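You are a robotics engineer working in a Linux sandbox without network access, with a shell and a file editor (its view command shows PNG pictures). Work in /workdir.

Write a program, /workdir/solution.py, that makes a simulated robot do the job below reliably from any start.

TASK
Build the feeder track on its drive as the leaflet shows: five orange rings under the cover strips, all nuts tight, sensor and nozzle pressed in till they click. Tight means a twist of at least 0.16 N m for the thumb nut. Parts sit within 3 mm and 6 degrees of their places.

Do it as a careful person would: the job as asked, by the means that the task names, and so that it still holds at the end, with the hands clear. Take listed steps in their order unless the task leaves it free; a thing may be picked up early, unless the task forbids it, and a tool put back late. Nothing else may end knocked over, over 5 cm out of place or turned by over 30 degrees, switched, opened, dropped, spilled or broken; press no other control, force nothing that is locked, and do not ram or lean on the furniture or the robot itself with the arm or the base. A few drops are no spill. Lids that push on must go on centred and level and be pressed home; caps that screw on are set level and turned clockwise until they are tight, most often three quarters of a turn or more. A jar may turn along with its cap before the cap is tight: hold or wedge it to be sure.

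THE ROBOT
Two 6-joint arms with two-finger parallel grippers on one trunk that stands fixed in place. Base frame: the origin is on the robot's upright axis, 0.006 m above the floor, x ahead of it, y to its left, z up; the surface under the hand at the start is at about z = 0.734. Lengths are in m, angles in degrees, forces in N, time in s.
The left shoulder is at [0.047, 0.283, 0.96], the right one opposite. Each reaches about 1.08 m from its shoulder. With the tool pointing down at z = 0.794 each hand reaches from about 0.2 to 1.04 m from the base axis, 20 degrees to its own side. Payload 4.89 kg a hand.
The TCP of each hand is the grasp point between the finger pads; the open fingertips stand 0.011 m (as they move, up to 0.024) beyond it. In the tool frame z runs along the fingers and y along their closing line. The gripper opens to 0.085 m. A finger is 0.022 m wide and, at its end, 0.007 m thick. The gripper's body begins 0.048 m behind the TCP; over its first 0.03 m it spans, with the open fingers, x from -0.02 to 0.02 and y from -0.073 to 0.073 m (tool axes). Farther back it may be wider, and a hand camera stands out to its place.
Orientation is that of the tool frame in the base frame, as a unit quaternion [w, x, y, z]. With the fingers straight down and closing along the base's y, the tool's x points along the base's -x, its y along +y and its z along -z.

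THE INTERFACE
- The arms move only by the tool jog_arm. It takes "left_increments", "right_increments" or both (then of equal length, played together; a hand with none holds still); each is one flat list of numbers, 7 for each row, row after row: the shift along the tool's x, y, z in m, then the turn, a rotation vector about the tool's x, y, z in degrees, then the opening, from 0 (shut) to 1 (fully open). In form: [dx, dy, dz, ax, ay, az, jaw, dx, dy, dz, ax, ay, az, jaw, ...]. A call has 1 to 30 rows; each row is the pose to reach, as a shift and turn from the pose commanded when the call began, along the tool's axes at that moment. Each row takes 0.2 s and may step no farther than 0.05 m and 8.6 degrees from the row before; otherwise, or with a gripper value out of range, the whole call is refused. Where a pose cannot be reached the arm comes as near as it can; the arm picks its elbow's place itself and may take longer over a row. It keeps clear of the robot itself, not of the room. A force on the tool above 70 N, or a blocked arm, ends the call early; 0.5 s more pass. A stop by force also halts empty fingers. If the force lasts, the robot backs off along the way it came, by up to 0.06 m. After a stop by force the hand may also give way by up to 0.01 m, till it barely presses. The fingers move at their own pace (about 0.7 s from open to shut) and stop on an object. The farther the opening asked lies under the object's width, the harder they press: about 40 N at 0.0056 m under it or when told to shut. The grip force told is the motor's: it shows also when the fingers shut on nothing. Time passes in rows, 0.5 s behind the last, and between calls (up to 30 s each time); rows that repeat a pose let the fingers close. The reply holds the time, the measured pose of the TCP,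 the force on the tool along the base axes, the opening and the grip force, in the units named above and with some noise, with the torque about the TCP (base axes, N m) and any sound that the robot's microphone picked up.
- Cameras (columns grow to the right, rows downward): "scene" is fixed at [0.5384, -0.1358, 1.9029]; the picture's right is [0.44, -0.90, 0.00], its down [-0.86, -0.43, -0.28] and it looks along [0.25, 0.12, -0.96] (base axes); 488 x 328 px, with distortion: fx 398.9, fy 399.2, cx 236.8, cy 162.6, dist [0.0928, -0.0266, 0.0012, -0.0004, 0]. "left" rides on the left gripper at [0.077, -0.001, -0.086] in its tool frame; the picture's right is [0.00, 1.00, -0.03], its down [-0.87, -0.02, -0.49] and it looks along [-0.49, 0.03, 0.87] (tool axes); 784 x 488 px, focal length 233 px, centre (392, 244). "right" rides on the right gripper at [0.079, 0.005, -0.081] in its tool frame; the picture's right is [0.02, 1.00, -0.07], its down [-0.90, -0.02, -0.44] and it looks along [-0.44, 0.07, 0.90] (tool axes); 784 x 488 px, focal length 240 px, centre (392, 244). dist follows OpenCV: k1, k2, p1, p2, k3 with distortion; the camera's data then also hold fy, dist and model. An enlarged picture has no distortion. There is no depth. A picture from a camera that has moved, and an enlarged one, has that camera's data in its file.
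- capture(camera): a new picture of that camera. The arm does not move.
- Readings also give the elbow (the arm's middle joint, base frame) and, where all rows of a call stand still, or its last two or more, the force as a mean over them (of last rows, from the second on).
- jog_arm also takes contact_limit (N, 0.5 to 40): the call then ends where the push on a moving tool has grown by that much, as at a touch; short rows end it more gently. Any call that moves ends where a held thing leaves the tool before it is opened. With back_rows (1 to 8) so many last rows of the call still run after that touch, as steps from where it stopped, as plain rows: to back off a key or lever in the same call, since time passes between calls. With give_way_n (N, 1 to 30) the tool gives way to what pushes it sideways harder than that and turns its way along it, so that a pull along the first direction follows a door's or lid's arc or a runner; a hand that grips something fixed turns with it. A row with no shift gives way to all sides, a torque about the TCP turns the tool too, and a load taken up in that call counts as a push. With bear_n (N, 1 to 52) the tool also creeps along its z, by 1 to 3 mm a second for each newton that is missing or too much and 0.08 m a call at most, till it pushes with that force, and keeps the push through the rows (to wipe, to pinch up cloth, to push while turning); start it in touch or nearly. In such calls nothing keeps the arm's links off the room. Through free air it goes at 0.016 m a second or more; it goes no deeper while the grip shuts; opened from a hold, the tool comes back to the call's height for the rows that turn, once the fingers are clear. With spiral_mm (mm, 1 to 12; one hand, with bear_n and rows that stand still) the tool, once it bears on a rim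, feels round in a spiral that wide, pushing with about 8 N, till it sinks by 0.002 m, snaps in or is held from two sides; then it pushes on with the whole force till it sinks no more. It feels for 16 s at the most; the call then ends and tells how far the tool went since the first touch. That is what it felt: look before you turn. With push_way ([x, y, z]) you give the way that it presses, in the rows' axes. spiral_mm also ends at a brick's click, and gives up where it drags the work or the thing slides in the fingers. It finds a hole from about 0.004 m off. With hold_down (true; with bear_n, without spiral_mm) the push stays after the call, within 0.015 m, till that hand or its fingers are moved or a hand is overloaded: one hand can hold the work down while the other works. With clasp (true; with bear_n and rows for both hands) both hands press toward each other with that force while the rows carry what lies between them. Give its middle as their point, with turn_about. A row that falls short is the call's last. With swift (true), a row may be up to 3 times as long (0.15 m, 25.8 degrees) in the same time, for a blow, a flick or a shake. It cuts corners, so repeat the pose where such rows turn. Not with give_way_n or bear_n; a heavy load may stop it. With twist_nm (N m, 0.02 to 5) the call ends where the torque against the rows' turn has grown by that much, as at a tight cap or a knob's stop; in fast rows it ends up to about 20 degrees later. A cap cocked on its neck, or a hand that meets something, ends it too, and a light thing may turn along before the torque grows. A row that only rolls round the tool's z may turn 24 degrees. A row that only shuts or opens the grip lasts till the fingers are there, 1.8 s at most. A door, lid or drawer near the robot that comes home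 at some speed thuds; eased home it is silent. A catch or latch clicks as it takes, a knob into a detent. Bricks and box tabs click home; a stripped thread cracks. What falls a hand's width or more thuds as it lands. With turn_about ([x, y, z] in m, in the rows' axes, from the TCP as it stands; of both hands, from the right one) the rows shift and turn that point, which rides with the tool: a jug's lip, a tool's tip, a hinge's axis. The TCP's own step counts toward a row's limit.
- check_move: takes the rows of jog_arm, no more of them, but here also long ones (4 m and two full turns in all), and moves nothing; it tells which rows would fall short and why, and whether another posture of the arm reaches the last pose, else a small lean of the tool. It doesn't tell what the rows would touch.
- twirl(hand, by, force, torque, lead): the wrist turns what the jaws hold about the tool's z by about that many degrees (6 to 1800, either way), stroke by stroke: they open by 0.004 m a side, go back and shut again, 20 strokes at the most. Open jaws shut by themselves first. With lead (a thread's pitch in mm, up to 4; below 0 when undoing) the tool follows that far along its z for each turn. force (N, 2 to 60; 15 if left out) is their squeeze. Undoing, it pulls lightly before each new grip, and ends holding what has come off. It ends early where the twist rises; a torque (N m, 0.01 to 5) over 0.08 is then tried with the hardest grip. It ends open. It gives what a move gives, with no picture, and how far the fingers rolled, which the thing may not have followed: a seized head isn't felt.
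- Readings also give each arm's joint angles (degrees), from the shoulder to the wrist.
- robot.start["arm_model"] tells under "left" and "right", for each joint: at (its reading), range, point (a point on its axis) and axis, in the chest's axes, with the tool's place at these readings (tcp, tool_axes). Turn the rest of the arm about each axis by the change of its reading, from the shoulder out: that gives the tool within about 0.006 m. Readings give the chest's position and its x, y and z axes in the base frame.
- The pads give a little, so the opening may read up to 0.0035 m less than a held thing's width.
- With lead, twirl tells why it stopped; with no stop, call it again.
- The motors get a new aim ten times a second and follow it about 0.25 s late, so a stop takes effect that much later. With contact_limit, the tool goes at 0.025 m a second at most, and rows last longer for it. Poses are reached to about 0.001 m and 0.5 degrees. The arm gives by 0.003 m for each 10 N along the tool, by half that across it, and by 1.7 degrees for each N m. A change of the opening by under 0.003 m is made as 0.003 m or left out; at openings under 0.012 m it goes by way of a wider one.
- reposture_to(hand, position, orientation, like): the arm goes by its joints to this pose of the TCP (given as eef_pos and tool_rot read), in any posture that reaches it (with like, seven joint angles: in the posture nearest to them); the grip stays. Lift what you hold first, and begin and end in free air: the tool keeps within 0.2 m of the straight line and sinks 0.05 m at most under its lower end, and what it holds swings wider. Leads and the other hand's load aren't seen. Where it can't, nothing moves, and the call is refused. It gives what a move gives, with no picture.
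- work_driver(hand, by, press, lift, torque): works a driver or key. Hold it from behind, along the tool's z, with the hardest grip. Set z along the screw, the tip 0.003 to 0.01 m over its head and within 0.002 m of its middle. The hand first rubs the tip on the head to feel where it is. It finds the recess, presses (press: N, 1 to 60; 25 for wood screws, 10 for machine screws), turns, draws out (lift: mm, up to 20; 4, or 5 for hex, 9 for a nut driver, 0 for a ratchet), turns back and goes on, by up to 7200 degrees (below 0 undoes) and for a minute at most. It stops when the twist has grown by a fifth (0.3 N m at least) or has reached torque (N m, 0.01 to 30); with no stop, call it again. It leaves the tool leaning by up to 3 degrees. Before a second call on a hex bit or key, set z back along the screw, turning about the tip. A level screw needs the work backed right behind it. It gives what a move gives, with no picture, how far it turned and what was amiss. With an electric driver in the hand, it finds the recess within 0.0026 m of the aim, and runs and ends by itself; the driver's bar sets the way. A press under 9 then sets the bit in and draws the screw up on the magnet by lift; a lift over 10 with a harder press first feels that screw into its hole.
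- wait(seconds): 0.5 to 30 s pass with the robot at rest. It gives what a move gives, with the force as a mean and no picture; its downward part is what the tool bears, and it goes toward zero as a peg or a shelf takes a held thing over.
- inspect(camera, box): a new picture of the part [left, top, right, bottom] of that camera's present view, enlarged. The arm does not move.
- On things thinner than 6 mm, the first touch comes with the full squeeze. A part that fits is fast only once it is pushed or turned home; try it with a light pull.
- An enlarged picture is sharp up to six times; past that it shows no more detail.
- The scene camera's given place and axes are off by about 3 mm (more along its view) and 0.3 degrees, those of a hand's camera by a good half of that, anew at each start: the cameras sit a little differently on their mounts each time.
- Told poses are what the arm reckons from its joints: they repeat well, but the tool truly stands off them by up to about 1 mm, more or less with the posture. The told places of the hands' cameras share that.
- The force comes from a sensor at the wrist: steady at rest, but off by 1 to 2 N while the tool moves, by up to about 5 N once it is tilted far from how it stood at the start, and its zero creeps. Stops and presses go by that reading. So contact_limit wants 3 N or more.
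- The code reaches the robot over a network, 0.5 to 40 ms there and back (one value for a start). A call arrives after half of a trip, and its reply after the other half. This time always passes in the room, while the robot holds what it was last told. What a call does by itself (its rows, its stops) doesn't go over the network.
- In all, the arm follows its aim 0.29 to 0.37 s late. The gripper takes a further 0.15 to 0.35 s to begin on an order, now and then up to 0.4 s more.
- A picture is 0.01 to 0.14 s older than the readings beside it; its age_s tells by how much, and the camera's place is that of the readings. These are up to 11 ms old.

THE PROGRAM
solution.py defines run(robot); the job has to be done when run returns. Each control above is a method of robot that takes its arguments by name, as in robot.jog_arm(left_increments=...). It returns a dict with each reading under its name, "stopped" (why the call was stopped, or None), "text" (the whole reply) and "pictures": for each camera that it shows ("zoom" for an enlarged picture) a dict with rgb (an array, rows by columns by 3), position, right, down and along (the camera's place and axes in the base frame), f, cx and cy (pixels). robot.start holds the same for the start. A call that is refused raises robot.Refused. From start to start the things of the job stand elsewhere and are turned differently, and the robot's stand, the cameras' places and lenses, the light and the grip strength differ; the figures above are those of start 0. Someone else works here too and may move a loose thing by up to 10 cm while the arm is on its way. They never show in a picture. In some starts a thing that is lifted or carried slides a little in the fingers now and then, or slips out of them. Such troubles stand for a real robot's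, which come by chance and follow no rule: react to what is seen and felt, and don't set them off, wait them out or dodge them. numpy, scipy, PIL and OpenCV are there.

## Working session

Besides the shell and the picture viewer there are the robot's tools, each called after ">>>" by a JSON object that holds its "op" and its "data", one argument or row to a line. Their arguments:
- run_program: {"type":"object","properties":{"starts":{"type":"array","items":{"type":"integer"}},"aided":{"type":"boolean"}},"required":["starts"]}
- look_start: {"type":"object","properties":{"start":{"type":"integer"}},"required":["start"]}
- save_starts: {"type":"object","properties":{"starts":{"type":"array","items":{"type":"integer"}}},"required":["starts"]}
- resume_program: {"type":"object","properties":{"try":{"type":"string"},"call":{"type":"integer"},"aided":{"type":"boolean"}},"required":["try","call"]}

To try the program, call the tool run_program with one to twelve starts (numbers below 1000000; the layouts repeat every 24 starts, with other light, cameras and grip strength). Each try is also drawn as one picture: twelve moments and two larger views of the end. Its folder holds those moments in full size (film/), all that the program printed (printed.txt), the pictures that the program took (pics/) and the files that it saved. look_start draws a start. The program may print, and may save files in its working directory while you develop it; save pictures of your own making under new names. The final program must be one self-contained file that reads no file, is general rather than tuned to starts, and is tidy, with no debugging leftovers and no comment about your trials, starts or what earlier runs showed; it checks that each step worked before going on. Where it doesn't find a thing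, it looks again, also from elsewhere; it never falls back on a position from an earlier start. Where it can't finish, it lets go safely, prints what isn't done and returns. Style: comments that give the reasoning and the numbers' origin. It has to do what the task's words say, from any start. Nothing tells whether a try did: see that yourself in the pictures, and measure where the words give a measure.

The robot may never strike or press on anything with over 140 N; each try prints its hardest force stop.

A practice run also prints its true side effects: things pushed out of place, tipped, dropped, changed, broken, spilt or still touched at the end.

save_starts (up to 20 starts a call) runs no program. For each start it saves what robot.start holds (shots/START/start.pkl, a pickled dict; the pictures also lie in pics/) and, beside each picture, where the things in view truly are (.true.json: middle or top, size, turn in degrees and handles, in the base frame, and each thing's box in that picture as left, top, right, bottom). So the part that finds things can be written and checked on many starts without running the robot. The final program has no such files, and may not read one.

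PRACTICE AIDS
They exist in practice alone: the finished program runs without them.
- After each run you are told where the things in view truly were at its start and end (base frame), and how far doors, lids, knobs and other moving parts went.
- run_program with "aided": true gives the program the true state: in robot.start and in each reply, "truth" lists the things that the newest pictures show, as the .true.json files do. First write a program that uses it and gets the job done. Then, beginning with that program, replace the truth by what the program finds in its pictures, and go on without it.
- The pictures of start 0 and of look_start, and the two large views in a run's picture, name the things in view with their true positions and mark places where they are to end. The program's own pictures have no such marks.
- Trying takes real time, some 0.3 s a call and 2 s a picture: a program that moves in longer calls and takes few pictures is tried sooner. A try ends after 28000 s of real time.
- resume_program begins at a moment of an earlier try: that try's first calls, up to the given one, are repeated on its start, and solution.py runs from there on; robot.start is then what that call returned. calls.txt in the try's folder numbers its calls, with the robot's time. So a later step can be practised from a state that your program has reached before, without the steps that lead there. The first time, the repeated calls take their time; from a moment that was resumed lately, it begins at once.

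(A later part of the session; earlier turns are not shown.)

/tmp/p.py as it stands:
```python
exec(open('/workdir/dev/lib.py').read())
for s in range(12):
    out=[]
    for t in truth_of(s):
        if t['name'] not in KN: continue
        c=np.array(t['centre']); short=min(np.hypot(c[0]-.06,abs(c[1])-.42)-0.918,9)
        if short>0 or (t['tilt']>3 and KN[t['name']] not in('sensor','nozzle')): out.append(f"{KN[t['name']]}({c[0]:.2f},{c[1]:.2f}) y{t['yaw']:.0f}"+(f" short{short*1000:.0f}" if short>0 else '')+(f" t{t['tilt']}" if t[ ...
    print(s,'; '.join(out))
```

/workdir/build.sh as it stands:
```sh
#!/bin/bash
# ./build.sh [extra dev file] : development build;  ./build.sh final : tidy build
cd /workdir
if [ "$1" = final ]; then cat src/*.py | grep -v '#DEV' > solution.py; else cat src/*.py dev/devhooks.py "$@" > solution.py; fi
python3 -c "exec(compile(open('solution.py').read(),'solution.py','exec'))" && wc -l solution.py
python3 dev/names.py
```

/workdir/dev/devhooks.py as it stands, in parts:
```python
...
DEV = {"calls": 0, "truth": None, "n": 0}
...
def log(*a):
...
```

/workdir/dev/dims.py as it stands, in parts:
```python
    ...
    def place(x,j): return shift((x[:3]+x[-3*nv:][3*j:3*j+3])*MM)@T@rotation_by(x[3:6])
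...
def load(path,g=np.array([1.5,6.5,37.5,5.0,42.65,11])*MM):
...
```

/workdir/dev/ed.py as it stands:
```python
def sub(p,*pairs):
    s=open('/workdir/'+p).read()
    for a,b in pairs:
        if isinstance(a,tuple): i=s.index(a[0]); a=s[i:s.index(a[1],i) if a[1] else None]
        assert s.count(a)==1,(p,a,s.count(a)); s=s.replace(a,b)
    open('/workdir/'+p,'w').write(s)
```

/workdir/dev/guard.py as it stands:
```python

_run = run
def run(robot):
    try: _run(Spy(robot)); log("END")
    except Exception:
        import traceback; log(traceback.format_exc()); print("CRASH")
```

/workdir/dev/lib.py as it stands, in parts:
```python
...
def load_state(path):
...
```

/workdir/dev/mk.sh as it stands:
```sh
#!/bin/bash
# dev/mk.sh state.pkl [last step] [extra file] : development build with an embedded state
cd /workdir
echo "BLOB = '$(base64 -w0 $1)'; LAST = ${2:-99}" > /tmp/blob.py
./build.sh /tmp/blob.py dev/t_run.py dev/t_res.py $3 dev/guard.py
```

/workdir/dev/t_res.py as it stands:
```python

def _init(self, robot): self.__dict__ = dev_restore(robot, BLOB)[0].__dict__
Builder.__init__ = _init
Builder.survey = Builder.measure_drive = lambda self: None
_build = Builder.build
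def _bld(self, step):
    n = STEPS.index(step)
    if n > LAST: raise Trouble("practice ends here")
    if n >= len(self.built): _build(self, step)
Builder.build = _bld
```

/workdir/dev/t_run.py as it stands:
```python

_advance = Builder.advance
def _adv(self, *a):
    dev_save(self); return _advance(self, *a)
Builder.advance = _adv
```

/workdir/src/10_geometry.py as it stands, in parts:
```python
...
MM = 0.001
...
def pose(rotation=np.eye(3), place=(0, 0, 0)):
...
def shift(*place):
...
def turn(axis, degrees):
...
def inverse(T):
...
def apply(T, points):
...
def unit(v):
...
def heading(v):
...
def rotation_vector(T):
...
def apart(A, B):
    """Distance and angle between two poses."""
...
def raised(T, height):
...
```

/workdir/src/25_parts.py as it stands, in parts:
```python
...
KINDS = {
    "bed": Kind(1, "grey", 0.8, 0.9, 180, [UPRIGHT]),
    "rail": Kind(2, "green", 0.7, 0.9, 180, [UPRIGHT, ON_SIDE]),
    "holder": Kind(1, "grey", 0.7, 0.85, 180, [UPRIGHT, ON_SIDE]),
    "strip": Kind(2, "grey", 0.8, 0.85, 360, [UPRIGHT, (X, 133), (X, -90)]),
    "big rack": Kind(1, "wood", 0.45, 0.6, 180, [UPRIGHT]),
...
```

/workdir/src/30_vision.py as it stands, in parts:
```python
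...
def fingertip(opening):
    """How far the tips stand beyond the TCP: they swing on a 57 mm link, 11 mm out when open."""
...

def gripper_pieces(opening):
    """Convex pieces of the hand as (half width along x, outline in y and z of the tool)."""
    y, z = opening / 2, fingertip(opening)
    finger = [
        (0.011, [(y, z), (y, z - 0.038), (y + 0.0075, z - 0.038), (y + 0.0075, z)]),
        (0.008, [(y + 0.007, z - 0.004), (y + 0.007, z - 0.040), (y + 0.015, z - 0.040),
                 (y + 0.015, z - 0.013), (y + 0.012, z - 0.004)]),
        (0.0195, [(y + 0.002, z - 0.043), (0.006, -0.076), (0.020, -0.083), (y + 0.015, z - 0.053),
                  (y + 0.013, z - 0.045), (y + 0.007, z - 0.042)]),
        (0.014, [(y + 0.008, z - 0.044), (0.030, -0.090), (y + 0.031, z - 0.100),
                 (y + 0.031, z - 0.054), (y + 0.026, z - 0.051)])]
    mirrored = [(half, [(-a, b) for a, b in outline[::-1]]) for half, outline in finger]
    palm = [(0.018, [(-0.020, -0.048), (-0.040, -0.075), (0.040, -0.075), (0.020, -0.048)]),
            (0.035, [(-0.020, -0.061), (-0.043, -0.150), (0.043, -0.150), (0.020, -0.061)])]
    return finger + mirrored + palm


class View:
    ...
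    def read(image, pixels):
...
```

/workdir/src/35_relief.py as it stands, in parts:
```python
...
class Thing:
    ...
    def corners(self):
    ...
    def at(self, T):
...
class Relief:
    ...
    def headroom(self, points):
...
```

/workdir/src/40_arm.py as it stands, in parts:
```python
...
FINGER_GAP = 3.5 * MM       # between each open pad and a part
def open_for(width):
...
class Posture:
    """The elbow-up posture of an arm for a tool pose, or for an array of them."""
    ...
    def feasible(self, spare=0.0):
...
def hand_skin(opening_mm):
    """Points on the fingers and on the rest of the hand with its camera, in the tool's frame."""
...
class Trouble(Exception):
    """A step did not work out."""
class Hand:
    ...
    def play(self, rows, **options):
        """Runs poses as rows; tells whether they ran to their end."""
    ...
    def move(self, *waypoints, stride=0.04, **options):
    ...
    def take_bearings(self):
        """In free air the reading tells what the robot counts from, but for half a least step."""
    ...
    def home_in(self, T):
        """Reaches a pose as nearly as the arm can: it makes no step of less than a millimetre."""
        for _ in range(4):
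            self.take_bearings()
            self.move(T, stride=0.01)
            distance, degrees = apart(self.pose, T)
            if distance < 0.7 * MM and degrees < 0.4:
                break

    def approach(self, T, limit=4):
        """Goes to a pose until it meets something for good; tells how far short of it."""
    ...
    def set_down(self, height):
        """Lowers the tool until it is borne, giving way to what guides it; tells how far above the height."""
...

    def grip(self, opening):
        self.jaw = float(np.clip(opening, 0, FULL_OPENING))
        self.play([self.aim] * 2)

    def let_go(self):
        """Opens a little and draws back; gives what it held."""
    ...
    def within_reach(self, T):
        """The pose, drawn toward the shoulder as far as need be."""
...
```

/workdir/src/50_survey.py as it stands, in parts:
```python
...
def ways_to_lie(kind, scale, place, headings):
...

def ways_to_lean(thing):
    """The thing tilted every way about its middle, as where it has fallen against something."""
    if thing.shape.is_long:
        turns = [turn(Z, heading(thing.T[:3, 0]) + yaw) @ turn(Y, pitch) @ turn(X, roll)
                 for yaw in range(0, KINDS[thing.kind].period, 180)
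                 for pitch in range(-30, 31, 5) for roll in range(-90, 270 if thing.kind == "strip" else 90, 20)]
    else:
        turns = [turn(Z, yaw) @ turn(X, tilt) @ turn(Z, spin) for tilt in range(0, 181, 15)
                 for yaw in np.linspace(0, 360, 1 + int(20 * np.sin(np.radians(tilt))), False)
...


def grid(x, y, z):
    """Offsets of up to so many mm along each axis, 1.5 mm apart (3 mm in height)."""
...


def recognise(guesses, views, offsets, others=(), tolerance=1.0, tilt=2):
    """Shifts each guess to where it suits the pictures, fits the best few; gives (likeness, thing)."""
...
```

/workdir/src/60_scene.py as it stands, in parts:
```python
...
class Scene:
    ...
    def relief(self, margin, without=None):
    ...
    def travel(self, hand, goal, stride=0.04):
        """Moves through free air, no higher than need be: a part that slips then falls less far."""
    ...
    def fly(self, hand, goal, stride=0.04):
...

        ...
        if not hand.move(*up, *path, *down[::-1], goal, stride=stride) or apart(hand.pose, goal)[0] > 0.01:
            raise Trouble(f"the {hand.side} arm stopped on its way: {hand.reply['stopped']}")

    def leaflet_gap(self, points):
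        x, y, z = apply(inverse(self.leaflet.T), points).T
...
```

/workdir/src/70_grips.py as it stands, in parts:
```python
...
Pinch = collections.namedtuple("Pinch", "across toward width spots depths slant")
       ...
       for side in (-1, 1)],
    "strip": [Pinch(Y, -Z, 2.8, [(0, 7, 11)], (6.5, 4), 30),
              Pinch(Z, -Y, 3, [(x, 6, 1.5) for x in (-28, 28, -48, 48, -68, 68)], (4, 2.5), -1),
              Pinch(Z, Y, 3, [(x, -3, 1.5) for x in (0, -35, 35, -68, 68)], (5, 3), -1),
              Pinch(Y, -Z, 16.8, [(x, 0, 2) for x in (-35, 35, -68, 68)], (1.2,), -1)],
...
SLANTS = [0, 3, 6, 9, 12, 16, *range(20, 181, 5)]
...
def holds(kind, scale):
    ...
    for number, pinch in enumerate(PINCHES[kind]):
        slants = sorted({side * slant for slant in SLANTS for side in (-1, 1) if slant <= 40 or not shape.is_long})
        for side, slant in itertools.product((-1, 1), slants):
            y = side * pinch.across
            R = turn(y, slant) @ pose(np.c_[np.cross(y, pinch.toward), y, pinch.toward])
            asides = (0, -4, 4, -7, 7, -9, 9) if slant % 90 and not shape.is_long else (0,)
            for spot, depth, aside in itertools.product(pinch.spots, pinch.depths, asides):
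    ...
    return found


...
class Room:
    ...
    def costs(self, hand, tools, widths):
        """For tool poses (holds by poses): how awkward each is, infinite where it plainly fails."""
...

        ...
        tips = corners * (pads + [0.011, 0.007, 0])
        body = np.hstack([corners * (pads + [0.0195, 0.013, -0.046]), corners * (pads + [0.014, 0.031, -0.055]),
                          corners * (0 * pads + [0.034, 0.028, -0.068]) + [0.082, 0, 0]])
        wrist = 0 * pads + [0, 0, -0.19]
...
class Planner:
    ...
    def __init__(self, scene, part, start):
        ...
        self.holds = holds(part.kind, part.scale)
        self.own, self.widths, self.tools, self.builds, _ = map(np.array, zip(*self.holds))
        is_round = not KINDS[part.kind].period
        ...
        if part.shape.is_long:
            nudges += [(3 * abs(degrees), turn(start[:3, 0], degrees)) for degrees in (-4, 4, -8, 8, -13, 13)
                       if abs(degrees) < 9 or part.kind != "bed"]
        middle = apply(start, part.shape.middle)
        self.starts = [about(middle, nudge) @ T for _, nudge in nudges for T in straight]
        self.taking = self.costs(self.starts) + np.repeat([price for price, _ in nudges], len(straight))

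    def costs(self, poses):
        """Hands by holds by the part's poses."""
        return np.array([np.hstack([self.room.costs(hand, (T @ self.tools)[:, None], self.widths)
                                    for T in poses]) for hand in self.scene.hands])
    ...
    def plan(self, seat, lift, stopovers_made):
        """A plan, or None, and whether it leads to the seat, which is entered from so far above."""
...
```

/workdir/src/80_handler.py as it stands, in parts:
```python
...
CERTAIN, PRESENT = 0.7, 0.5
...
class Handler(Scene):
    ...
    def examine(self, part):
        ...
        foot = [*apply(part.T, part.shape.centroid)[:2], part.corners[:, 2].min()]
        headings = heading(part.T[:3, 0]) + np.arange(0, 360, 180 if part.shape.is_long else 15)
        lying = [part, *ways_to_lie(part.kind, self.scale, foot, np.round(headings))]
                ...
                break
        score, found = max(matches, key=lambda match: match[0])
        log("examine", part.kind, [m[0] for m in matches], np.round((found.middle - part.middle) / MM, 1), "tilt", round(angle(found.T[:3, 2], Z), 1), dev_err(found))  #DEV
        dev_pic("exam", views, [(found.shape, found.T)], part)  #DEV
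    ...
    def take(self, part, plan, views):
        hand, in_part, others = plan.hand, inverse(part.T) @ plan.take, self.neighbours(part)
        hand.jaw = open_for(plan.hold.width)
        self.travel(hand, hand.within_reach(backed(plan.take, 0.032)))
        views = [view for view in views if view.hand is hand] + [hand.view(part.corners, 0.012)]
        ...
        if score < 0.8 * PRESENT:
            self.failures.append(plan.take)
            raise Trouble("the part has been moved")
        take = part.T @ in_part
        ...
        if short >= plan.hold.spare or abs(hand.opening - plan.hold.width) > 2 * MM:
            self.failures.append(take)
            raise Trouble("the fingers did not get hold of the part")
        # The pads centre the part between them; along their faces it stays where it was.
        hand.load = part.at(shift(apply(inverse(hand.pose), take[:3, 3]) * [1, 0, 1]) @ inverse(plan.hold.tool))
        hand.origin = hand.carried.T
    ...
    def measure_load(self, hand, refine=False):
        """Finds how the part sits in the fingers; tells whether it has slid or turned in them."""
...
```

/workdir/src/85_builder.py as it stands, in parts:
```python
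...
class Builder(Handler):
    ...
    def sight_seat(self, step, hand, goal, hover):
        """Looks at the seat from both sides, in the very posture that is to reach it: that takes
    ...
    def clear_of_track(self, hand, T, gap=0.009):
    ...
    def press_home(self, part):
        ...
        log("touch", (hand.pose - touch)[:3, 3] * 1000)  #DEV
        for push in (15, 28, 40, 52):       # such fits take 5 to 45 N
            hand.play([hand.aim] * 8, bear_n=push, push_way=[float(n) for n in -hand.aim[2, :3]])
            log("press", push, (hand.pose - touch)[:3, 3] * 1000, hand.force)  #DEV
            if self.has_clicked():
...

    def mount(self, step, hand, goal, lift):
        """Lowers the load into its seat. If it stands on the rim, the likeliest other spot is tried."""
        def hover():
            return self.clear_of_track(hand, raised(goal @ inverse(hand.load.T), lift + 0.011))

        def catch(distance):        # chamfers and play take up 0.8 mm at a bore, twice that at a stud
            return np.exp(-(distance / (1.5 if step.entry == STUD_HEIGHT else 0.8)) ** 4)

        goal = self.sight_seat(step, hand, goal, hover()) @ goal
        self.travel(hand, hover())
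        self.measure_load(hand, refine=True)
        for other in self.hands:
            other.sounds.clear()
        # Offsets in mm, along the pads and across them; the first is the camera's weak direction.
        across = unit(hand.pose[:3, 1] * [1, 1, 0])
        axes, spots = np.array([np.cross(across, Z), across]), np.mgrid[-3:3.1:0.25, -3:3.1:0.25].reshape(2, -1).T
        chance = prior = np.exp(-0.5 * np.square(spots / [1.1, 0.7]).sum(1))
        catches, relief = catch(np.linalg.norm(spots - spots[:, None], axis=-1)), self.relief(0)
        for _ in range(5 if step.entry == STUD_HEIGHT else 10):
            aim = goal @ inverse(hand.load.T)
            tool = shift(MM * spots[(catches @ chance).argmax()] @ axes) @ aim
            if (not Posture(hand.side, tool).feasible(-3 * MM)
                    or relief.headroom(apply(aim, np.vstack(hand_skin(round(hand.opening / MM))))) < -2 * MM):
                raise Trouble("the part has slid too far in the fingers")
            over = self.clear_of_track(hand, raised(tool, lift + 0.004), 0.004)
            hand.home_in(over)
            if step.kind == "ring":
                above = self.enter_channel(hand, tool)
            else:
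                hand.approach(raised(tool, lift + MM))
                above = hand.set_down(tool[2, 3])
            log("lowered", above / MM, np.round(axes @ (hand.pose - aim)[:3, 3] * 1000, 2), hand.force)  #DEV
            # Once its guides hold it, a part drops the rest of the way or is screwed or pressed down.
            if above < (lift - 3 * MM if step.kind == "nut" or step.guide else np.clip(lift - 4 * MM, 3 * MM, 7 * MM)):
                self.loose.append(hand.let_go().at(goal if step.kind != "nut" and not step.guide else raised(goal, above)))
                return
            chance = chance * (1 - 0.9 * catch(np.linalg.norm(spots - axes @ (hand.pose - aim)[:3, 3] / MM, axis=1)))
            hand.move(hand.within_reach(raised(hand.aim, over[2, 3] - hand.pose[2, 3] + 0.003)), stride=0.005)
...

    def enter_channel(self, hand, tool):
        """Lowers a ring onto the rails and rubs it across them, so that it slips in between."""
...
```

View /tmp/a.png

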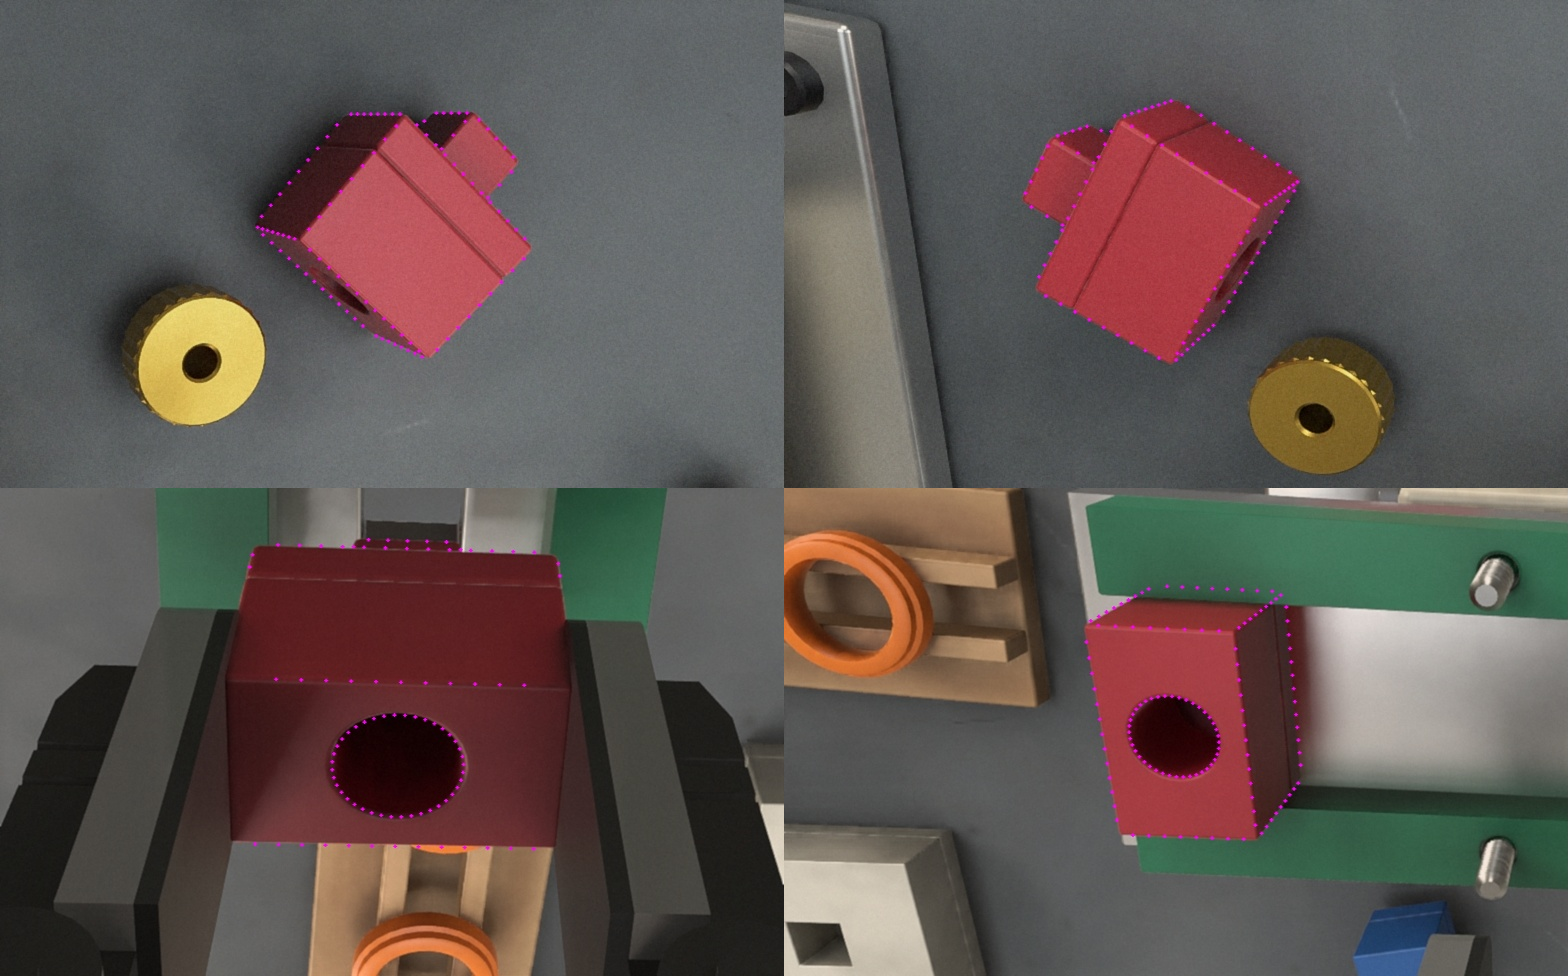

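```bash
cd /workdir && cp -r src /tmp/src_023 && python3 - <<'E'
exec(open('/workdir/dev/ed.py').read())
sub('src/30_vision.py',
('''def gripper_pieces(opening):''','''def knuckle(opening):
    """y and z of the outer knuckle's end, which swings with the link: the shut hand's widest place."""
    swung = np.radians(33.7) - np.arcsin((opening / 2 - 0.0054) / 0.0571)
    return 0.037 + 0.0317 * np.cos(swung), -0.0835 + 0.0317 * np.sin(swung)


def gripper_pieces(opening):'''),
('''    y, z = opening / 2, fingertip(opening)
    finger = [''','''    y, z, (wide, back) = opening / 2, fingertip(opening), knuckle(opening)
    finger = ['''),
('''(0.030, -0.090), (y + 0.031, z - 0.100),
                 (y + 0.031, z - 0.054), (y + 0.026, z - 0.051)])]''','''(0.030, -0.090), (wide - 0.003, back - 0.006), (wide, back),
                 (wide - 0.001, back + 0.004), (y + 0.031, z - 0.049), (y + 0.026, z - 0.045)])]'''))
sub('src/70_grips.py',
('''        body = np.hstack([corners * (pads + [0.0195, 0.013, -0.046]), corners * (pads + [0.014, 0.031, -0.055]),
''','''        body = np.hstack([corners * (pads + [0.0195, 0.013, -0.046]), corners * (pads + [0.014, 0.031, -0.050]),
                          corners * np.c_[(0 * widths + 0.014, *knuckle(widths + 2 * FINGER_GAP))][:, None],
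'''),
('''    "strip": [Pinch(Y, -Z, 2.8, [(0, 7, 11)], (6.5, 4), 30),
''','''    "strip": [Pinch(Y, -Z, 2.8, [(0, 7, 11)], (6.5, 4), 30),
              Pinch(X, -Z, 27.8, [(0, 7, 11)], (6.5, 4, 1), 30),
'''),
('''        slants = sorted({side * slant for slant in SLANTS for side in (-1, 1) if slant <= 40 or not shape.is_long})
''','''        is_across = shape.is_long and pinch.across is not X
        slants = sorted({side * slant for slant in SLANTS for side in (-1, 1) if slant <= 40 or not is_across})
'''),
('''if slant % 90 and not shape.is_long else (0,)''','''if slant % 90 and not is_across else (0,)'''),
('''self.own, self.widths, self.tools, self.builds, _ = map''','''self.own, self.widths, self.tools, self.builds, spares = map'''),
('''            nudges += [(3 * abs(degrees), turn(start[:3, 0], degrees)) for degrees in (-4, 4, -8, 8, -13, 13)
                       if abs(degrees) < 9 or part.kind != "bed"]
''','''            nudges += [(3 * abs(degrees), turn(start[:3, 0], degrees)) for degrees in (-4, 4, -8, 8, -13, 13)]
'''),
('''        self.taking = self.costs(self.starts) + np.repeat([price for price, _ in nudges], len(straight))
''','''        self.taking = self.costs(self.starts) + np.repeat([price for price, _ in nudges], len(straight))
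        # Of a rolled hand one fingertip stands higher, and that one too has to reach well down the part.
        rolls = np.repeat([np.hypot(*nudge[2, :2]) for _, nudge in nudges], len(straight))
        self.taking[:, np.outer(self.widths / 2, rolls) > spares[:, None] - 1.5 * MM] = np.inf
'''))
sub('src/40_arm.py',
('''            self.take_bearings()
            self.move(T, stride=0.01)
            distance''','''            self.take_bearings()
            if self.approach(T, limit=6) > 2.5 * MM:
                raise Trouble("something is in the hand's way")
            distance'''),
('''    def grip(self, opening):''','''    def bear_down(self, push, rows, **options):
        """Pushes straight down with so many newtons, however the tool leans."""
        self.play([self.aim] * rows, bear_n=push, push_way=[float(n) for n in -self.aim[2, :3]], **options)

    def grip(self, opening):'''))
sub('src/85_builder.py',
('''        for push in (15, 28, 40, 52):       # such fits take 5 to 45 N
            hand.play([hand.aim] * 8, bear_n=push, push_way=[float(n) for n in -hand.aim[2, :3]])
''','''        for push in (12, 20, 28, 36, 44, 52):       # such fits take 5 to 45 N
            hand.bear_down(push, 6)
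'''),
('''                above = hand.set_down(tool[2, 3])
''','''                above = hand.set_down(tool[2, 3])
                for _ in range(3):
                    if step.kind in ("stop", "air") and above > 4 * MM:
                        hand.bear_down(10, 2, spiral_mm=3)
                        above = hand.pose[2, 3] - tool[2, 3]
                        log("  spiral", above / MM, np.round(axes @ (hand.pose - aim)[:3, 3] * 1000, 2), hand.force, hand.reply["stopped"])  #DEV
'''))
sub('src/80_handler.py',
('''        hand.jaw = open_for(plan.hold.width)
        self.travel''','''        failures, self.failures = self.failures, self.failures + [plan.take] * (1 + part.troubles)     # until it holds
        hand.jaw = open_for(plan.hold.width)
        self.travel'''),
('''            self.failures.append(plan.take)
''',''),
('''            self.failures.append(take)
            raise Trouble("the fingers did not get hold of the part")
''','''            raise Trouble("the fingers did not get hold of the part")
        self.failures = failures
'''))
sub('src/60_scene.py',
('''            raise Trouble(f"the {hand.side} arm stopped on its way: {hand.reply['stopped']}")
''','''            raise Trouble(f"the {hand.side} arm stopped on its way: {hand.reply['stopped']}")
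        if apart(hand.pose, goal)[0] > 0.002: log("ARRIVAL", apart(hand.pose, goal))  #DEV
'''))
E
ls runs/023_start48/state_01* runs/023_start53/state_0[12]* runs/023_start50/state_01* | tr '\n' ' '; dev/mk.sh runs/023_start48/state_0158.pkl 3
```

```text
runs/023_start48/state_0100.pkl runs/023_start48/state_0124.pkl runs/023_start48/state_0128.pkl runs/023_start48/state_0152.pkl runs/023_start48/state_0156.pkl runs/023_start50/state_0122.pkl runs/023_start50/state_0126.pkl runs/023_start50/state_0147.pkl runs/023_start50/state_0151.pkl runs/023_start53/state_0123.pkl runs/023_start53/state_0127.pkl runs/023_start53/state_0148.pkl runs/023_start53/state_0152.pkl runs/023_start53/state_0166.pkl runs/023_start53/state_0183.pkl runs/023_start53/state_0198.pkl runs/023_start53/state_0279.pkl 2312 solution.pybase64: runs/023_start48/state_0158.pkl: No such file or directory
```

```bash
cd /workdir && dev/mk.sh runs/023_start48/state_0156.pkl 3
```

```text
2312 solution.py
```

>>> {"op": "resume_program", "data": {
  "try": "023_start48",
  "call": 156,
  "aided": true
}}

```text
start 48: the program ran to its end; ended at 409 s after 37 calls; force stops 0; side effects: none; picture: runs/024_start48/film.png
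truly, at the start (base frame, m): track bed middle [0.96, 0.258, 0.752], turned -88.0 degrees; guide rail middle [0.886, 0.256, 0.753], turned -88.0 degrees; cover strip middle [0.789, 0.253, 0.757], turned -88.0 degrees; guide rail middle [0.838, 0.254, 0.753], turned -88.0 degrees; cover strip middle [0.649, 0.276, 0.742], turned -113.0 degrees; stop block middle [0.771, -0.056, 0.747], turned 13.0 degrees; air block middle [0.925, -0.053, 0.747], turned 100.0 degrees; trial ring middle [0.837, -0.162, 0.752], turned -94.0 degrees; trial ring middle [0.834, -0.212, 0.752], turned -94.0 degrees; trial ring middle [0.831, -0.262, 0.752], turned -94.0 degrees; trial ring middle [0.828, -0.312, 0.752], turned -94.0 degrees; trial ring middle [0.825, -0.361, 0.752], turned -94.0 degrees; queue sensor middle [0.79, -0.457, 0.741], turned -179.0 degrees; blast nozzle middle [0.628, -0.247, 0.741], turned -134.0 degrees; thumb nut middle [0.685, 0.121, 0.741], turned -43.0 degrees; thumb nut middle [0.63, -0.169, 0.741], turned 157.0 degrees
truly, at the end (base frame, m): track bed middle [0.831, 0.022, 0.81], turned 89.0 degrees; guide rail middle [0.81, 0.023, 0.817], turned 89.0 degrees; cover strip middle [0.789, 0.253, 0.757], turned -88.0 degrees; guide rail middle [0.852, 0.022, 0.817], turned 89.0 degrees; cover strip middle [0.649, 0.276, 0.742], turned -113.0 degrees; stop block middle [0.83, -0.065, 0.82], turned -91.0 degrees; air block middle [0.925, -0.053, 0.747], turned 100.0 degrees; trial ring middle [0.837, -0.162, 0.752], turned -94.0 degrees; trial ring middle [0.834, -0.212, 0.752], turned -94.0 degrees; trial ring middle [0.831, -0.262, 0.752], turned -94.0 degrees; trial ring middle [0.828, -0.312, 0.752], turned -94.0 degrees; trial ring middle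 [0.825, -0.361, 0.752], turned -94.0 degrees; queue sensor middle [0.79, -0.457, 0.741], turned -179.0 degrees; blast nozzle middle [0.628, -0.247, 0.741], turned -134.0 degrees; thumb nut middle [0.685, 0.121, 0.741], turned -43.0 degrees; thumb nut middle [0.63, -0.169, 0.741], turned 157.0 degrees
Given up, as practice ends here. Not done: ring 1, ring 2, ring 3, ring 4, ring 5, air block, cover strip 1, cover strip 2, thumb nut 1, thumb nut 2, thumb nut 3, thumb nut 4, nozzle, sensor
```

```bash
cd /workdir && dev/lg 024_start48 156 200; grep spiral runs/024_start48/replies.txt | cut -c1-700; dev/rp 024_start48 175 190
```

```text
156  === step 3 stop block
162  examine stop [0.9181] [1.2 -0.4 -0.9] tilt 0.7 err [0.4 0.1 0.6] tilt 0
162  plan right True 3.5231 3.0 2.9978
165  hover 0.8801 err [-0.5 0.4 1. ] tilt 0
168  gripped 0.0006 0.0297 0.0293 [1.3 0.4 0.3] [-0.51 -0.07 -0.5 ][-0.12 -0.01 0.04]
173  track 0.7505 [0.09 -0.25 -0.08][-0. -0. 0.01]
175  load 0.8309 0.8309 [-0.21 0.02 0.11] [0.3 -0.2 -0.1] err [-0.4 -0.3 0.2] tilt 0
181  down 8.6519 [0.2 1.1 1.2] True
182  down 7.9519 [1.1 0.9 0. ] True
183  down 0.3519 [-0.2 0.5 2.6] False
184  down 0.3519 [0.2 0.1 -0.1] True
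184  lowered 0.3519 [0.06 0.14] [0.5 -0.2 -0.4]
186  === step 3 stop block
190  examine stop [0.9041] [-0.2 -0.4 0.2] tilt 0.1 err [-0.4 0.2 0.3] tilt 0
190  misfit 0.2866 0.1104 0.0377
193  END
176 {'contact_limit': 6} | 380.2; right: [0.8296,-0.0635,0.8677]; q: [0.016,0.713,0.701,-0.016]; F: [0.9,0.1,-0.5]; M: [-0.02,0.14,-0.01]; w: 0.0297; g: 42.5
177 {'contact_limit': 6} | 381.6; right: [0.8296,-0.0636,0.8675]; q: [0.021,0.709,0.705,-0.014]; F: [0.9,-0.1,-0.8]; M: [0.0,0.14,0.01]; w: 0.0297; g: 42.8
178 {'contact_limit': 6} | 383.0; right: [0.8296,-0.0636,0.8675]; q: [0.021,0.709,0.705,-0.014]; F: [1.0,-0.2,-0.9]; M: [0.0,0.16,0.01]; w: 0.0297; g: 42.4
179 {'contact_limit': 6} | 384.4; right: [0.8297,-0.0637,0.8674]; q: [0.016,0.712,0.701,-0.015]; F: [1.1,0.3,-0.8]; M: [-0.07,0.16,0.0]; w: 0.0297; g: 43.0
180 {'contact_limit': 4} | 386.2; right: [0.83,-0.0637,0.8577]; q: [0.016,0.712,0.701,-0.015]; F: [0.3,-0.3,-0.3]; M: [0.03,0.04,0.0]; w: 0.0297; g: 42.9
181 {'contact_limit': 6} | 387.6; right: [0.83,-0.0636,0.8568]; q: [0.016,0.712,0.701,-0.015]; F: [0.5,0.8,0.9]; M: [-0.1,0.07,0.01]; w: 0.0297; g: 42.8; stopped in row 5: changed by as much as was asked
182 {'contact_limit': 6} | 389.0; right: [0.8298,-0.0635,0.8561]; q: [0.016,0.712,0.701,-0.015]; F: [1.4,0.6,-0.3]; M: [-0.09,0.21,0.0]; w: 0.0297; g: 43.1; stopped in row 4: changed by as much as was asked
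183 {'contact_limit': 6} | 391.0; right: [0.8298,-0.0639,0.8485]; q: [0.02,0.712,0.701,-0.019]; F: [0.1,0.2,2.3]; M: [-0.02,0.14,0.0]; w: 0.0297; g: 43.0
184 {'contact_limit': 6} | 392.4; right: [0.8298,-0.0638,0.8485]; q: [0.019,0.712,0.702,-0.019]; F: [0.5,-0.2,-0.4]; M: [0.0,0.11,0.01]; w: 0.0297; g: 43.3; stopped in row 4: changed by as much as was asked
185 {} | 393.8; right: [0.8297,-0.0638,0.8485]; q: [0.019,0.712,0.702,-0.019]; F: [0.7,-0.2,-1.0]; M: [0.01,0.12,0.0]; w: 0.0372; g: 0.0
186 {} | 395.6; right: [0.8297,-0.0641,0.8823]; q: [0.019,0.712,0.702,-0.019]; F: [1.5,0.5,-1.6]; M: [-0.1,0.23,-0.02]; w: 0.0372; g: 0.3
187 {} | 397.4; right: [0.7752,-0.0839,0.8789]; q: [-0.001,0.713,0.702,0.0]; F: [1.1,0.3,-0.9]; M: [-0.06,0.15,0.0]; w: 0.0372; g: 0.0
189 {} | 401.1; right: [0.8926,-0.1433,0.8787]; q: [0.0,0.007,1.0,0.001]; F: [0.9,-0.5,0.0]; M: [0.06,0.14,0.0]; w: 0.0372; g: 0.0
```

```bash
cd /workdir && cat > dev/t_spiral.py <<'E'

_mount = Builder.mount
def _m(self, step, hand, goal, lift):
    if step.kind in TEST_KINDS:
        def hover(): return self.clear_of_track(hand, raised(g @ inverse(hand.load.T), lift + 0.011))
        g = goal
        g = self.sight_seat(step, hand, g, hover()) @ g
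        self.travel(hand, hover()); self.measure_load(hand, refine=True)
        across = unit(hand.pose[:3, 1] * [1, 1, 0]); axes = np.array([np.cross(across, Z), across])
        for off in TEST_OFFS:
            aim = g @ inverse(hand.load.T); tool = shift(MM * np.array(off) @ axes) @ aim
            over = self.clear_of_track(hand, raised(tool, lift + 0.004), 0.004)
            hand.home_in(over); hand.approach(raised(tool, lift + MM)); above = hand.set_down(tool[2, 3])
            log("TEST", off, above / MM, np.round(axes @ (hand.pose - aim)[:3, 3] * 1000, 2))
            for _ in range(3):
                if above > (lift - 3 * MM if step.kind == "nut" or step.guide else 3 * MM):
                    t = hand.reply["time"]
                    hand.bear_down(TEST_N, 2, spiral_mm=3)
                    above = hand.pose[2, 3] - tool[2, 3]
                    log("  spiral", above / MM, np.round(axes @ (hand.pose - aim)[:3, 3] * 1000, 2), hand.force, round(hand.reply["time"] - t), "s")
            hand.move(hand.within_reach(raised(hand.aim, over[2, 3] - hand.pose[2, 3] + 0.005)), stride=0.005)
            self.measure_load(hand)
    _mount(self, step, hand, goal, lift)
Builder.mount = _m
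E
echo 'TEST_KINDS=["stop"]; TEST_N=10; TEST_OFFS=[(1.5,1.2),(-1.5,0),(0,-1.5),(2.2,-2),(-1,1),(0.8,0)]' > /tmp/p.py; ls runs/023_start50/state_015*; dev/mk.sh runs/023_start50/state_0151.pkl 3 "/tmp/p.py dev/t_spiral.py"
```

```text
runs/023_start50/state_0151.pkl
2337 solution.py
```

>>> {"op": "resume_program", "data": {
  "try": "023_start50",
  "call": 151,
  "aided": true
}}

```text
start 50: the program ran to its end; ended at 553 s after 84 calls; force stops 0; side effects: none; picture: runs/025_start50/film.png
truly, at the start (base frame, m): track bed middle [0.814, 0.282, 0.75], turned 95.0 degrees; guide rail middle [0.751, 0.3, 0.75], turned 91.0 degrees; cover strip middle [0.621, 0.361, 0.751], turned 124.0 degrees; guide rail middle [0.709, 0.315, 0.75], turned 95.0 degrees; cover strip middle [0.655, 0.037, 0.741], turned 103.0 degrees; stop block middle [0.756, -0.168, 0.747], turned -75.0 degrees; air block middle [1.015, -0.341, 0.747], turned -143.0 degrees; trial ring middle [0.793, -0.252, 0.749], turned -75.0 degrees; trial ring middle [0.806, -0.298, 0.749], turned 105.0 degrees; trial ring middle [0.818, -0.345, 0.749], turned 105.0 degrees; trial ring middle [0.839, -0.388, 0.749], turned 118.0 degrees; trial ring middle [0.844, -0.438, 0.749], turned 105.0 degrees; queue sensor middle [0.761, -0.466, 0.74], turned 176.0 degrees; blast nozzle middle [0.899, -0.399, 0.74], turned 164.0 degrees; thumb nut middle [0.981, -0.093, 0.74], turned -158.0 degrees; thumb nut middle [0.711, -0.457, 0.74], turned -52.0 degrees
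truly, at the end (base frame, m): track bed middle [0.836, -0.016, 0.819], turned 94.0 degrees; guide rail middle [0.861, -0.014, 0.828], turned 94.0 degrees; cover strip middle [0.621, 0.361, 0.751], turned 124.0 degrees; guide rail middle [0.812, -0.018, 0.828], turned -86.0 degrees; cover strip middle [0.655, 0.037, 0.741], turned 103.0 degrees; stop block middle [0.844, -0.116, 0.831], turned -85.0 degrees; air block middle [1.015, -0.341, 0.747], turned -143.0 degrees; trial ring middle [0.793, -0.252, 0.749], turned -75.0 degrees; trial ring middle [0.806, -0.298, 0.749], turned 105.0 degrees; trial ring middle [0.818, -0.345, 0.749], turned 105.0 degrees; trial ring middle [0.839, -0.388, 0.749], turned 118.0 degrees; trial ring middle [0.844, -0.438, 0.749], turned 105.0 degrees; queue sensor middle [0.761, -0.466, 0.74], turned 176.0 degrees; blast nozzle middle [0.899, -0.399, 0.74], turned 164.0 degrees; thumb nut middle [0.981, -0.093, 0.74], turned -158.0 degrees; thumb nut middle [0.711, -0.457, 0.74], turned -52.0 degrees
Given up, as practice ends here. Not done: ring 1, ring 2, ring 3, ring 4, ring 5, air block, cover strip 1, cover strip 2, thumb nut 1, thumb nut 2, thumb nut 3, thumb nut 4, nozzle, sensor
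```

```bash
cd /workdir && dev/lg 025_start50 151 300 "TEST|spiral|load|lowered|misfit|TROU|Error"; grep spiral runs/025_start50/replies.txt | head -3 | sed -E 's/.*finger_force//' | cut -c1-700
```

```text
170  load 0.8065 0.8065 [-0.12 -0.05 0.19] [-0.6 -0.4 0.3] err [-0.8 0. 0.8] tilt 1
173  TEST [1.5, 1.2] 10.732 [1.27 0.92]
174  spiral 1.032 [-2.1 0.09] [1.1 -0.5 1.1] 8 s
176  load 0.8176 0.8176 [-0.18 0.01 0.15] [0. -0.3 -0. ] err [0.1 -0.6 0.8] tilt 0
181  TEST [-1.5, 0] 10.632 [-0.85 0.69]
182  spiral 0.932 [-2.04 -0.42] [0.4 0.2 1.4] 5 s
184  load 0.8107 0.8107 [-0.22 0.03 0.15] [0.2 -0.3 -0.1] err [0.1 0.2 0.4] tilt 0
187  TEST [0, -1.5] 10.532 [-0.05 -1.88]
188  spiral 0.932 [-0.94 0.9 ] [0.8 -0.8 1.2] 7 s
190  load 0.8121 0.8121 [-0.24 0.03 0.13] [0.3 -0.3 -0.2] err [0.2 -0.5 0.4] tilt 0
196  TEST [2.2, -2] 10.632 [2.97 -1.72]
197  spiral 10.432 [5.81 -1.34] [-0.1 1.5 6.3] 17 s
198  spiral 10.332 [5.25 1.82] [-0.6 -0.2 8.2] 17 s
199  spiral 10.432 [5.04 5.45] [-1.8 -1.7 7.8] 17 s
201  load 0.8099 0.8099 [-0.25 0.03 0.13] [0.4 -0.5 -0.3] err [0. 0.3 0. ] tilt 0
207  TEST [-1, 1] 1.032 [-1.26 0.62]
209  load 0.8058 0.8058 [-0.22 0.03 0.11] [0.4 -0.4 -0.3] err [-0.1 0.5 0.6] tilt 0
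213  TEST [0.8, 0] 10.432 [0.89 -0.15]
214  spiral 0.932 [-1.55 -0.56] [-0.5 -0.2 1.5] 5 s
216  load 0.8114 0.8114 [-0.22 0.03 0.11] [0.4 -0.5 -0.3] err [0. -0.1 0.4] tilt 0
222  load 0.7954 0.7954 [-0.24 0.03 0.1 ] [0.4 -0.5 -0.3] err [-0.3 0. 0.2] tilt 1
226  lowered 0.3158 [0.04 -0.18] [0.2 -0.1 0.8]
232  misfit 1.0617 0.5828 0.4696
: 40.0; right joints allow a turn about the tool's z of: [160.0, -180.0]; the right tool went since the first touch: [-0.0032, -0.0015, -0.0096]; stopped in row 2 (right hand): it sank and bears again, or is held from two sides; the commanded pose is now the measured one
: 40.1; right joints allow a turn about the tool's z of: [160.0, -180.0]; the right tool went since the first touch: [-0.0009, -0.001, -0.0096]; stopped in row 2 (right hand): it sank and bears again, or is held from two sides; the commanded pose is now the measured one
: 39.8; right joints allow a turn about the tool's z of: [160.0, -180.0]; the right tool went since the first touch: [-0.001, 0.0025, -0.0095]; stopped in row 2 (right hand): it sank and bears again, or is held from two sides; the commanded pose is now the measured one
```

```bash
cd /workdir && python3 dev/pecks.py "nozzle|sensor" 022 023 | grep ':'; python3 dev/pecks.py "nut|strip|rail|bed" 022 023 | grep ':' | sed -E 's/\([^)]*\)//g; s/\|[0-9]+//g; s/(thum|cove|rail|bed) //g'
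```

```text
022_start56 nozz |688l55: 6.2(0.4,0.2)  sens |741l45: 1.7(0.1,0.5)
023_start48 nozz |819r40: 6.1(-0.1,0.3)  sens |868r45: 1.4(-1.0,0.2)
023_start49 nozz |670r45: 5.5(0.3,-0.1)  sens |738r45: 1.8(-0.6,-0.2)
023_start50 nozz |726r50: 10.5(-0.2,-0.3)  sens |768r40: |788r40: 1.4(-0.3,0.2)
023_start53 nozz |816r40: 5.4(0.3,0.5)  sens |882l45: 1.1(0.4,0.2)
023_start57 nozz |731r40: 5.5(-0.3,0.1)  sens |772r40: 0.7(0.9,-0.4)
022_start54 l0: l0: l0: l0: l0: 0.4  l0: -0.2  l0: 0.3
022_start56 l0: 1.0  l0: -0.1  l0: -0.3  l0: -0.3  l0: -0.9  l0: 5.3  l0: 5.0  l0: 5.0  l9: 4.9
022_start58 l0: -0.1  l0: -0.2  l0: 0.3
023_start48 l0: 0.5  l0: -0.6  l0: 0.5  l0: -0.5  l0: -0.1  r0: 5.2  l0: 4.9  l0: 4.8  l0: 4.3
023_start49 l0: 1.0  l0: -0.2  l0: 0.8  r0: -0.1  l0: -0.5  r0: 4.4  l0: 5.1  r0: 4.4  r0: 5.2
023_start50 l0: 0.9  l3: 1.4  l0: 0.3  r0: -0.4  l0: 0.6  r16: 5.4  l0: 6.5  r0: 5.3  r0: 5.3
023_start51 r25: 1.0  r3: 0.7  r0: -0.6  r20: r0: 0.1  r16: r16: r20:
023_start52 l3:
023_start53 l0: 0.2  l0: 0.4  l0: -0.1  l0: 0.0  l0: 0.6  r3: 4.2  r9: 4.4  l0: 4.3  r3: 4.6
023_start55 l3: 25.6 0.9  l9: 0.8  l0: -0.4  r9: l16: 1.1  l12: l12: l12: l12: r6: l12: l12: r6:
023_start57 l0: 0.4  l12: -0.2  l0: -0.1  r3: 1.0  l0: 0.6  r6: 5.2  r20: r12: 5.0  r0: 5.3  l20: 4.6
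```

```bash
cd /workdir && python3 - <<'E'
exec(open('/workdir/dev/ed.py').read())
sub('src/85_builder.py',
(('    def mount(self','    def enter_channel'),'''    def mount(self, step, hand, goal, lift):
        """Lowers the load into its seat; where it comes to stand on the rim, it feels round for the way in."""
        def hover():
            return self.clear_of_track(hand, raised(goal @ inverse(hand.load.T), lift + 0.011))

        goal = self.sight_seat(step, hand, goal, hover()) @ goal
        # Once its guides hold it, a part drops the rest of the way or is screwed or pressed down.
        guided = lift - 3 * MM if step.kind == "nut" or step.guide else np.clip(lift - 5 * MM, 3 * MM, 7 * MM)
        for other in self.hands:
            other.sounds.clear()
        for attempt in range(3):
            self.travel(hand, hover())
            self.measure_load(hand, refine=attempt == 0)
            tool = goal @ inverse(hand.load.T)
            if (not Posture(hand.side, tool).feasible(-3 * MM)
                    or self.relief(0).headroom(apply(tool, np.vstack(hand_skin(round(hand.opening / MM))))) < -2 * MM):
                raise Trouble("the part has slid too far in the fingers")
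            over = self.clear_of_track(hand, raised(tool, lift + 0.004), 0.004)
            hand.home_in(over)
            if step.kind == "ring":
                above = self.enter_channel(hand, tool)
            else:
                hand.approach(raised(tool, lift + MM))
                above = hand.set_down(tool[2, 3])
                if guided <= above < lift + 4 * MM:
                    hand.bear_down(10, 2, spiral_mm=4)
                    above = hand.pose[2, 3] - tool[2, 3]
                    log("  spiral", hand.reply["stopped"])  #DEV
            log("lowered", above / MM, np.round((hand.pose - tool)[:2, 3] * 1000, 2), hand.force)  #DEV
            if above < guided:
                self.loose.append(hand.let_go().at(raised(goal, above) if step.kind == "nut" or step.guide else goal))
                return
            hand.move(hand.within_reach(raised(hand.aim, over[2, 3] - hand.pose[2, 3] + 0.003)), stride=0.005)
        self.failures += [tool] * 3
        raise Trouble("the part does not go down into its seat")

'''))
sub('src/50_survey.py',
(('def ways_to_lean','def grid'),'''def ways_to_lean(thing, floor):
    """The thing tilted every way about its middle, as where it has fallen against something."""
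    if thing.shape.is_long:
        turns = [turn(Z, heading(thing.T[:3, 0]) + yaw) @ turn(Y, pitch) @ turn(X, roll)
                 for yaw in range(0, KINDS[thing.kind].period, 180)
                 for pitch in range(-30, 31, 5) for roll in range(-90, 270 if thing.kind == "strip" else 90, 20)]
    else:
        turns = [turn(Z, yaw) @ turn(X, tilt) @ turn(Z, spin) for tilt in range(0, 181, 15)
                 for yaw in np.linspace(0, 360, 1 + int(20 * np.sin(np.radians(tilt))), False)
                 for spin in range(0, KINDS[thing.kind].period or 1, 20)]
    tilted = [thing.at(shift(thing.middle) @ R @ shift(-thing.shape.middle)) for R in turns]
    return [way.at(raised(way.T, max(floor - way.corners[:, 2].min(), 0))) for way in tilted]


'''))
sub('src/80_handler.py',
(('        headings = heading(part.T','        score, found = max(matches, key=lambda match: match[0])\n        log("examine"'),'''        headings = round(heading(part.T[:3, 0])) + np.arange(0, 360, 180 if part.shape.is_long else 15)
        knocked = np.add.outer(headings, range(-15, 16, 3) if part.shape.is_long else 0).ravel()
        matches = []
        for guesses, offsets, tilt in (([part, *ways_to_lie(part.kind, self.scale, foot, headings)], grid(5, 5, 9), 2),
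                                       (ways_to_lie(part.kind, self.scale, foot, knocked), grid(18, 18, 12), 2),
                                       (ways_to_lean(part, self.table), grid(6, 6, 9), 10)):
            score, found = recognise(guesses, views, offsets, others, 0.5, tilt)
            matches.append((score if found.corners[:, 2].min() > self.table - 4 * MM else 0, found))
            if matches[-1][0] > CERTAIN:
                break
'''))
E
time python3 dev/plans.py 24 25 26 27 28 29 30 31 32 33 34 35 runs/023_start52/state_0068.pkl runs/023_start52/state_0098.pkl runs/023_start51/state_0395.pkl runs/023_start55/state_0070.pkl
```

```text
24: bed:l rai:l rai:l sto:r3/3 rin:r rin:r rin:r rin:r rin:r6/6 air:r30/30 str:l str:l nut:r nut:l nut:l nut:l noz:r53/40 sen:r49/45 21s
25: bed:l rai:l rai:l2/0 sto:r rin:r rin:r rin:r rin:r rin:r air:r str:r str:l4/0 nut:r nut:l nut:r nut:r noz:r48/45 sen:r40/55 16s
26: bed:l rai:l3/3 rai:l5/0 sto:r rin:r rin:r rin:r rin:r rin:r air:r12/12 str:r str:l4/0 nut:r16/16 nut:l nut:r nut:r noz:r43/50 sen:r54/40 16s
27: bed:(move rail [0.81 0.09 0.76])(move rail [0.88 0.26 0.75])SHOVE[-89.  10.]l30>r25/25 rai:r rai:l>r sto:r rin:r rin:r rin:r rin:r rin:r air:r str:r3/3 str:r nut:r12/12 nut:r nut:r nut:r noz:r>r53/40 sen:r51/35 26s
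28: bed:~l9/0 rai:l rai:l sto:r rin:r rin:r rin:r rin:r rin:r air:r6/6 str:r str:l6/0 nut:r nut:r nut:r nut:r noz:r53/40 sen:r54/40 18s
29: bed:l rai:l rai:l sto:r rin:r rin:r rin:r rin:r3/3 rin:r9/9 air:r12/12 str:l5/0 str:l nut:r3/3 nut:r9/9 nut:l nut:r3/3 noz:r53/40 sen:r23/21>r49/45 23s
30: bed:l rai:l rai:l4/0 sto:l6/6 rin:r>l rin:r>l rin:r>l rin:r6/6>l rin:r6/6>l air:r16/16>l str:l3/3 str:l6/0 nut:l6/6 nut:r40/40 nut:l6/6 nut:r16/16 noz:l20/17>l53/40 sen:l49/45 51s
31: bed:l3/3 rai:l9/9 rai:l sto:r rin:r rin:r rin:r rin:r rin:r air:l str:r str:l1/3 nut:r nut:r3/3 nut:r nut:r9/9 noz:r43/50 sen:r20/1>r49/45 21s
32: bed:l rai:l rai:l sto:r20/20 rin:l rin:l rin:l rin:l9/9 rin:r>l air:l9/9 str:l33/33>Tl str:- nut:l nut:l nut:l nut:l9/9 noz:l39/55 sen:l16/16>l49/45 29s
33: bed:l3/3 rai:l12/12 rai:l2/0 sto:r rin:r rin:r rin:r rin:r rin:r6/6 air:l str:r3/3 str:l nut:r6/6 nut:l20/20 nut:r nut:r12/12 noz:r53/40 sen:r54/40 17s
34: bed:l rai:l rai:l sto:l3/3 rin:l9/9 rin:l9/9 rin:r>l rin:r2/0>l rin:r>l air:l20/20 str:l3/0 str:l2/0 nut:l6/6 nut:l nut:l nut:l6/6 noz:r53/40 sen:r54/40 32s
35: bed:~l20/20 rai:l13/12 rai:l sto:r6/6 rin:r rin:r rin:r rin:r rin:r air:r6/6 str:l10/9 str:l nut:r nut:r6/6 nut:r nut:r16/16 noz:r15/12>r53/40 sen:r49/45 20s
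runs/023_start52/state_0068.pkl: bed:(move rail [0.63 0.18 0.74])(move rail [ 0.7  -0.19  0.74])SHOVE[-90.  -5.]l20>l rai:r rai:l sto:r rin:r rin:r rin:r rin:r rin:r air:r6/6 str:r str:l7/0 nut:r nut:r nut:r nut:r noz:r53/40 sen:r54/40 23s
runs/023_start52/state_0098.pkl: bed:NONE[1.04 0.34] rai:l3/3 rai:l sto:r rin:r rin:r rin:r rin:r rin:r air:r6/6 str:r str:l7/0 nut:r nut:r nut:r nut:r noz:r53/40 sen:r54/40 18s
runs/023_start51/state_0395.pkl: str:r3/3 str:r nut:r12/12 nut:r nut:r nut:r noz:r>l53/40 sen:r49/45 16s
runs/023_start55/state_0070.pkl: bed:l3/3 rai:l10/9 rai:l3/3 sto:r rin:r rin:r rin:r rin:r rin:r air:l str:r3/3 str:l1/3 nut:r nut:r3/3 nut:r nut:r9/9 noz:r43/50 sen:r15/11>r49/45 22s
real	3m11.519s
user	6m4.282s
sys	0m3.127s
```

```bash
cd /workdir && python3 dev/mont.py /tmp/a.png 1 0.8 runs/023_start52/d0097_exam_bed.jpg runs/023_start52/d0073_exam_bed.jpg; cat > /tmp/t.py <<'E'
exec(open('/workdir/dev/lib.py').read())
sc=load_state('/workdir/runs/023_start52/state_0098.pkl')
for t in sc.loose:
    if t.shape.is_long: print(t.kind,np.round(t.middle,3),np.round(rotation_vector(t.T),1), round(heading(t.T[:3,0])), np.round(t.corners[:,2].min()-sc.table,4))
E
python3 /tmp/t.py
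```

```text
rail [0.9   0.298 0.755] [ -0.6  -0.9 101.6] 102 0.0144
rail [0.947 0.292 0.755] [-0.6 -0.6 98.5] 99 0.0146
holder [ 0.883 -0.336  0.747] [-0.3 -0.6 96.7] 97 0.0009
strip [0.743 0.295 0.754] [ -5.8  -3.3 -14.1] -14 0.0026
strip [0.68  0.098 0.746] [  0.3  -0.7 -98.7] -99 0.0008
big rack [0.921 0.283 0.743] [ 0.  -0.  19.8] 20 -0.0
ring rack [ 0.768 -0.378  0.743] [-0.   0.  92.2] 92 -0.0
bed [1.042 0.335 0.754] [ 5.7 11.  93.6] 94 0.002
```

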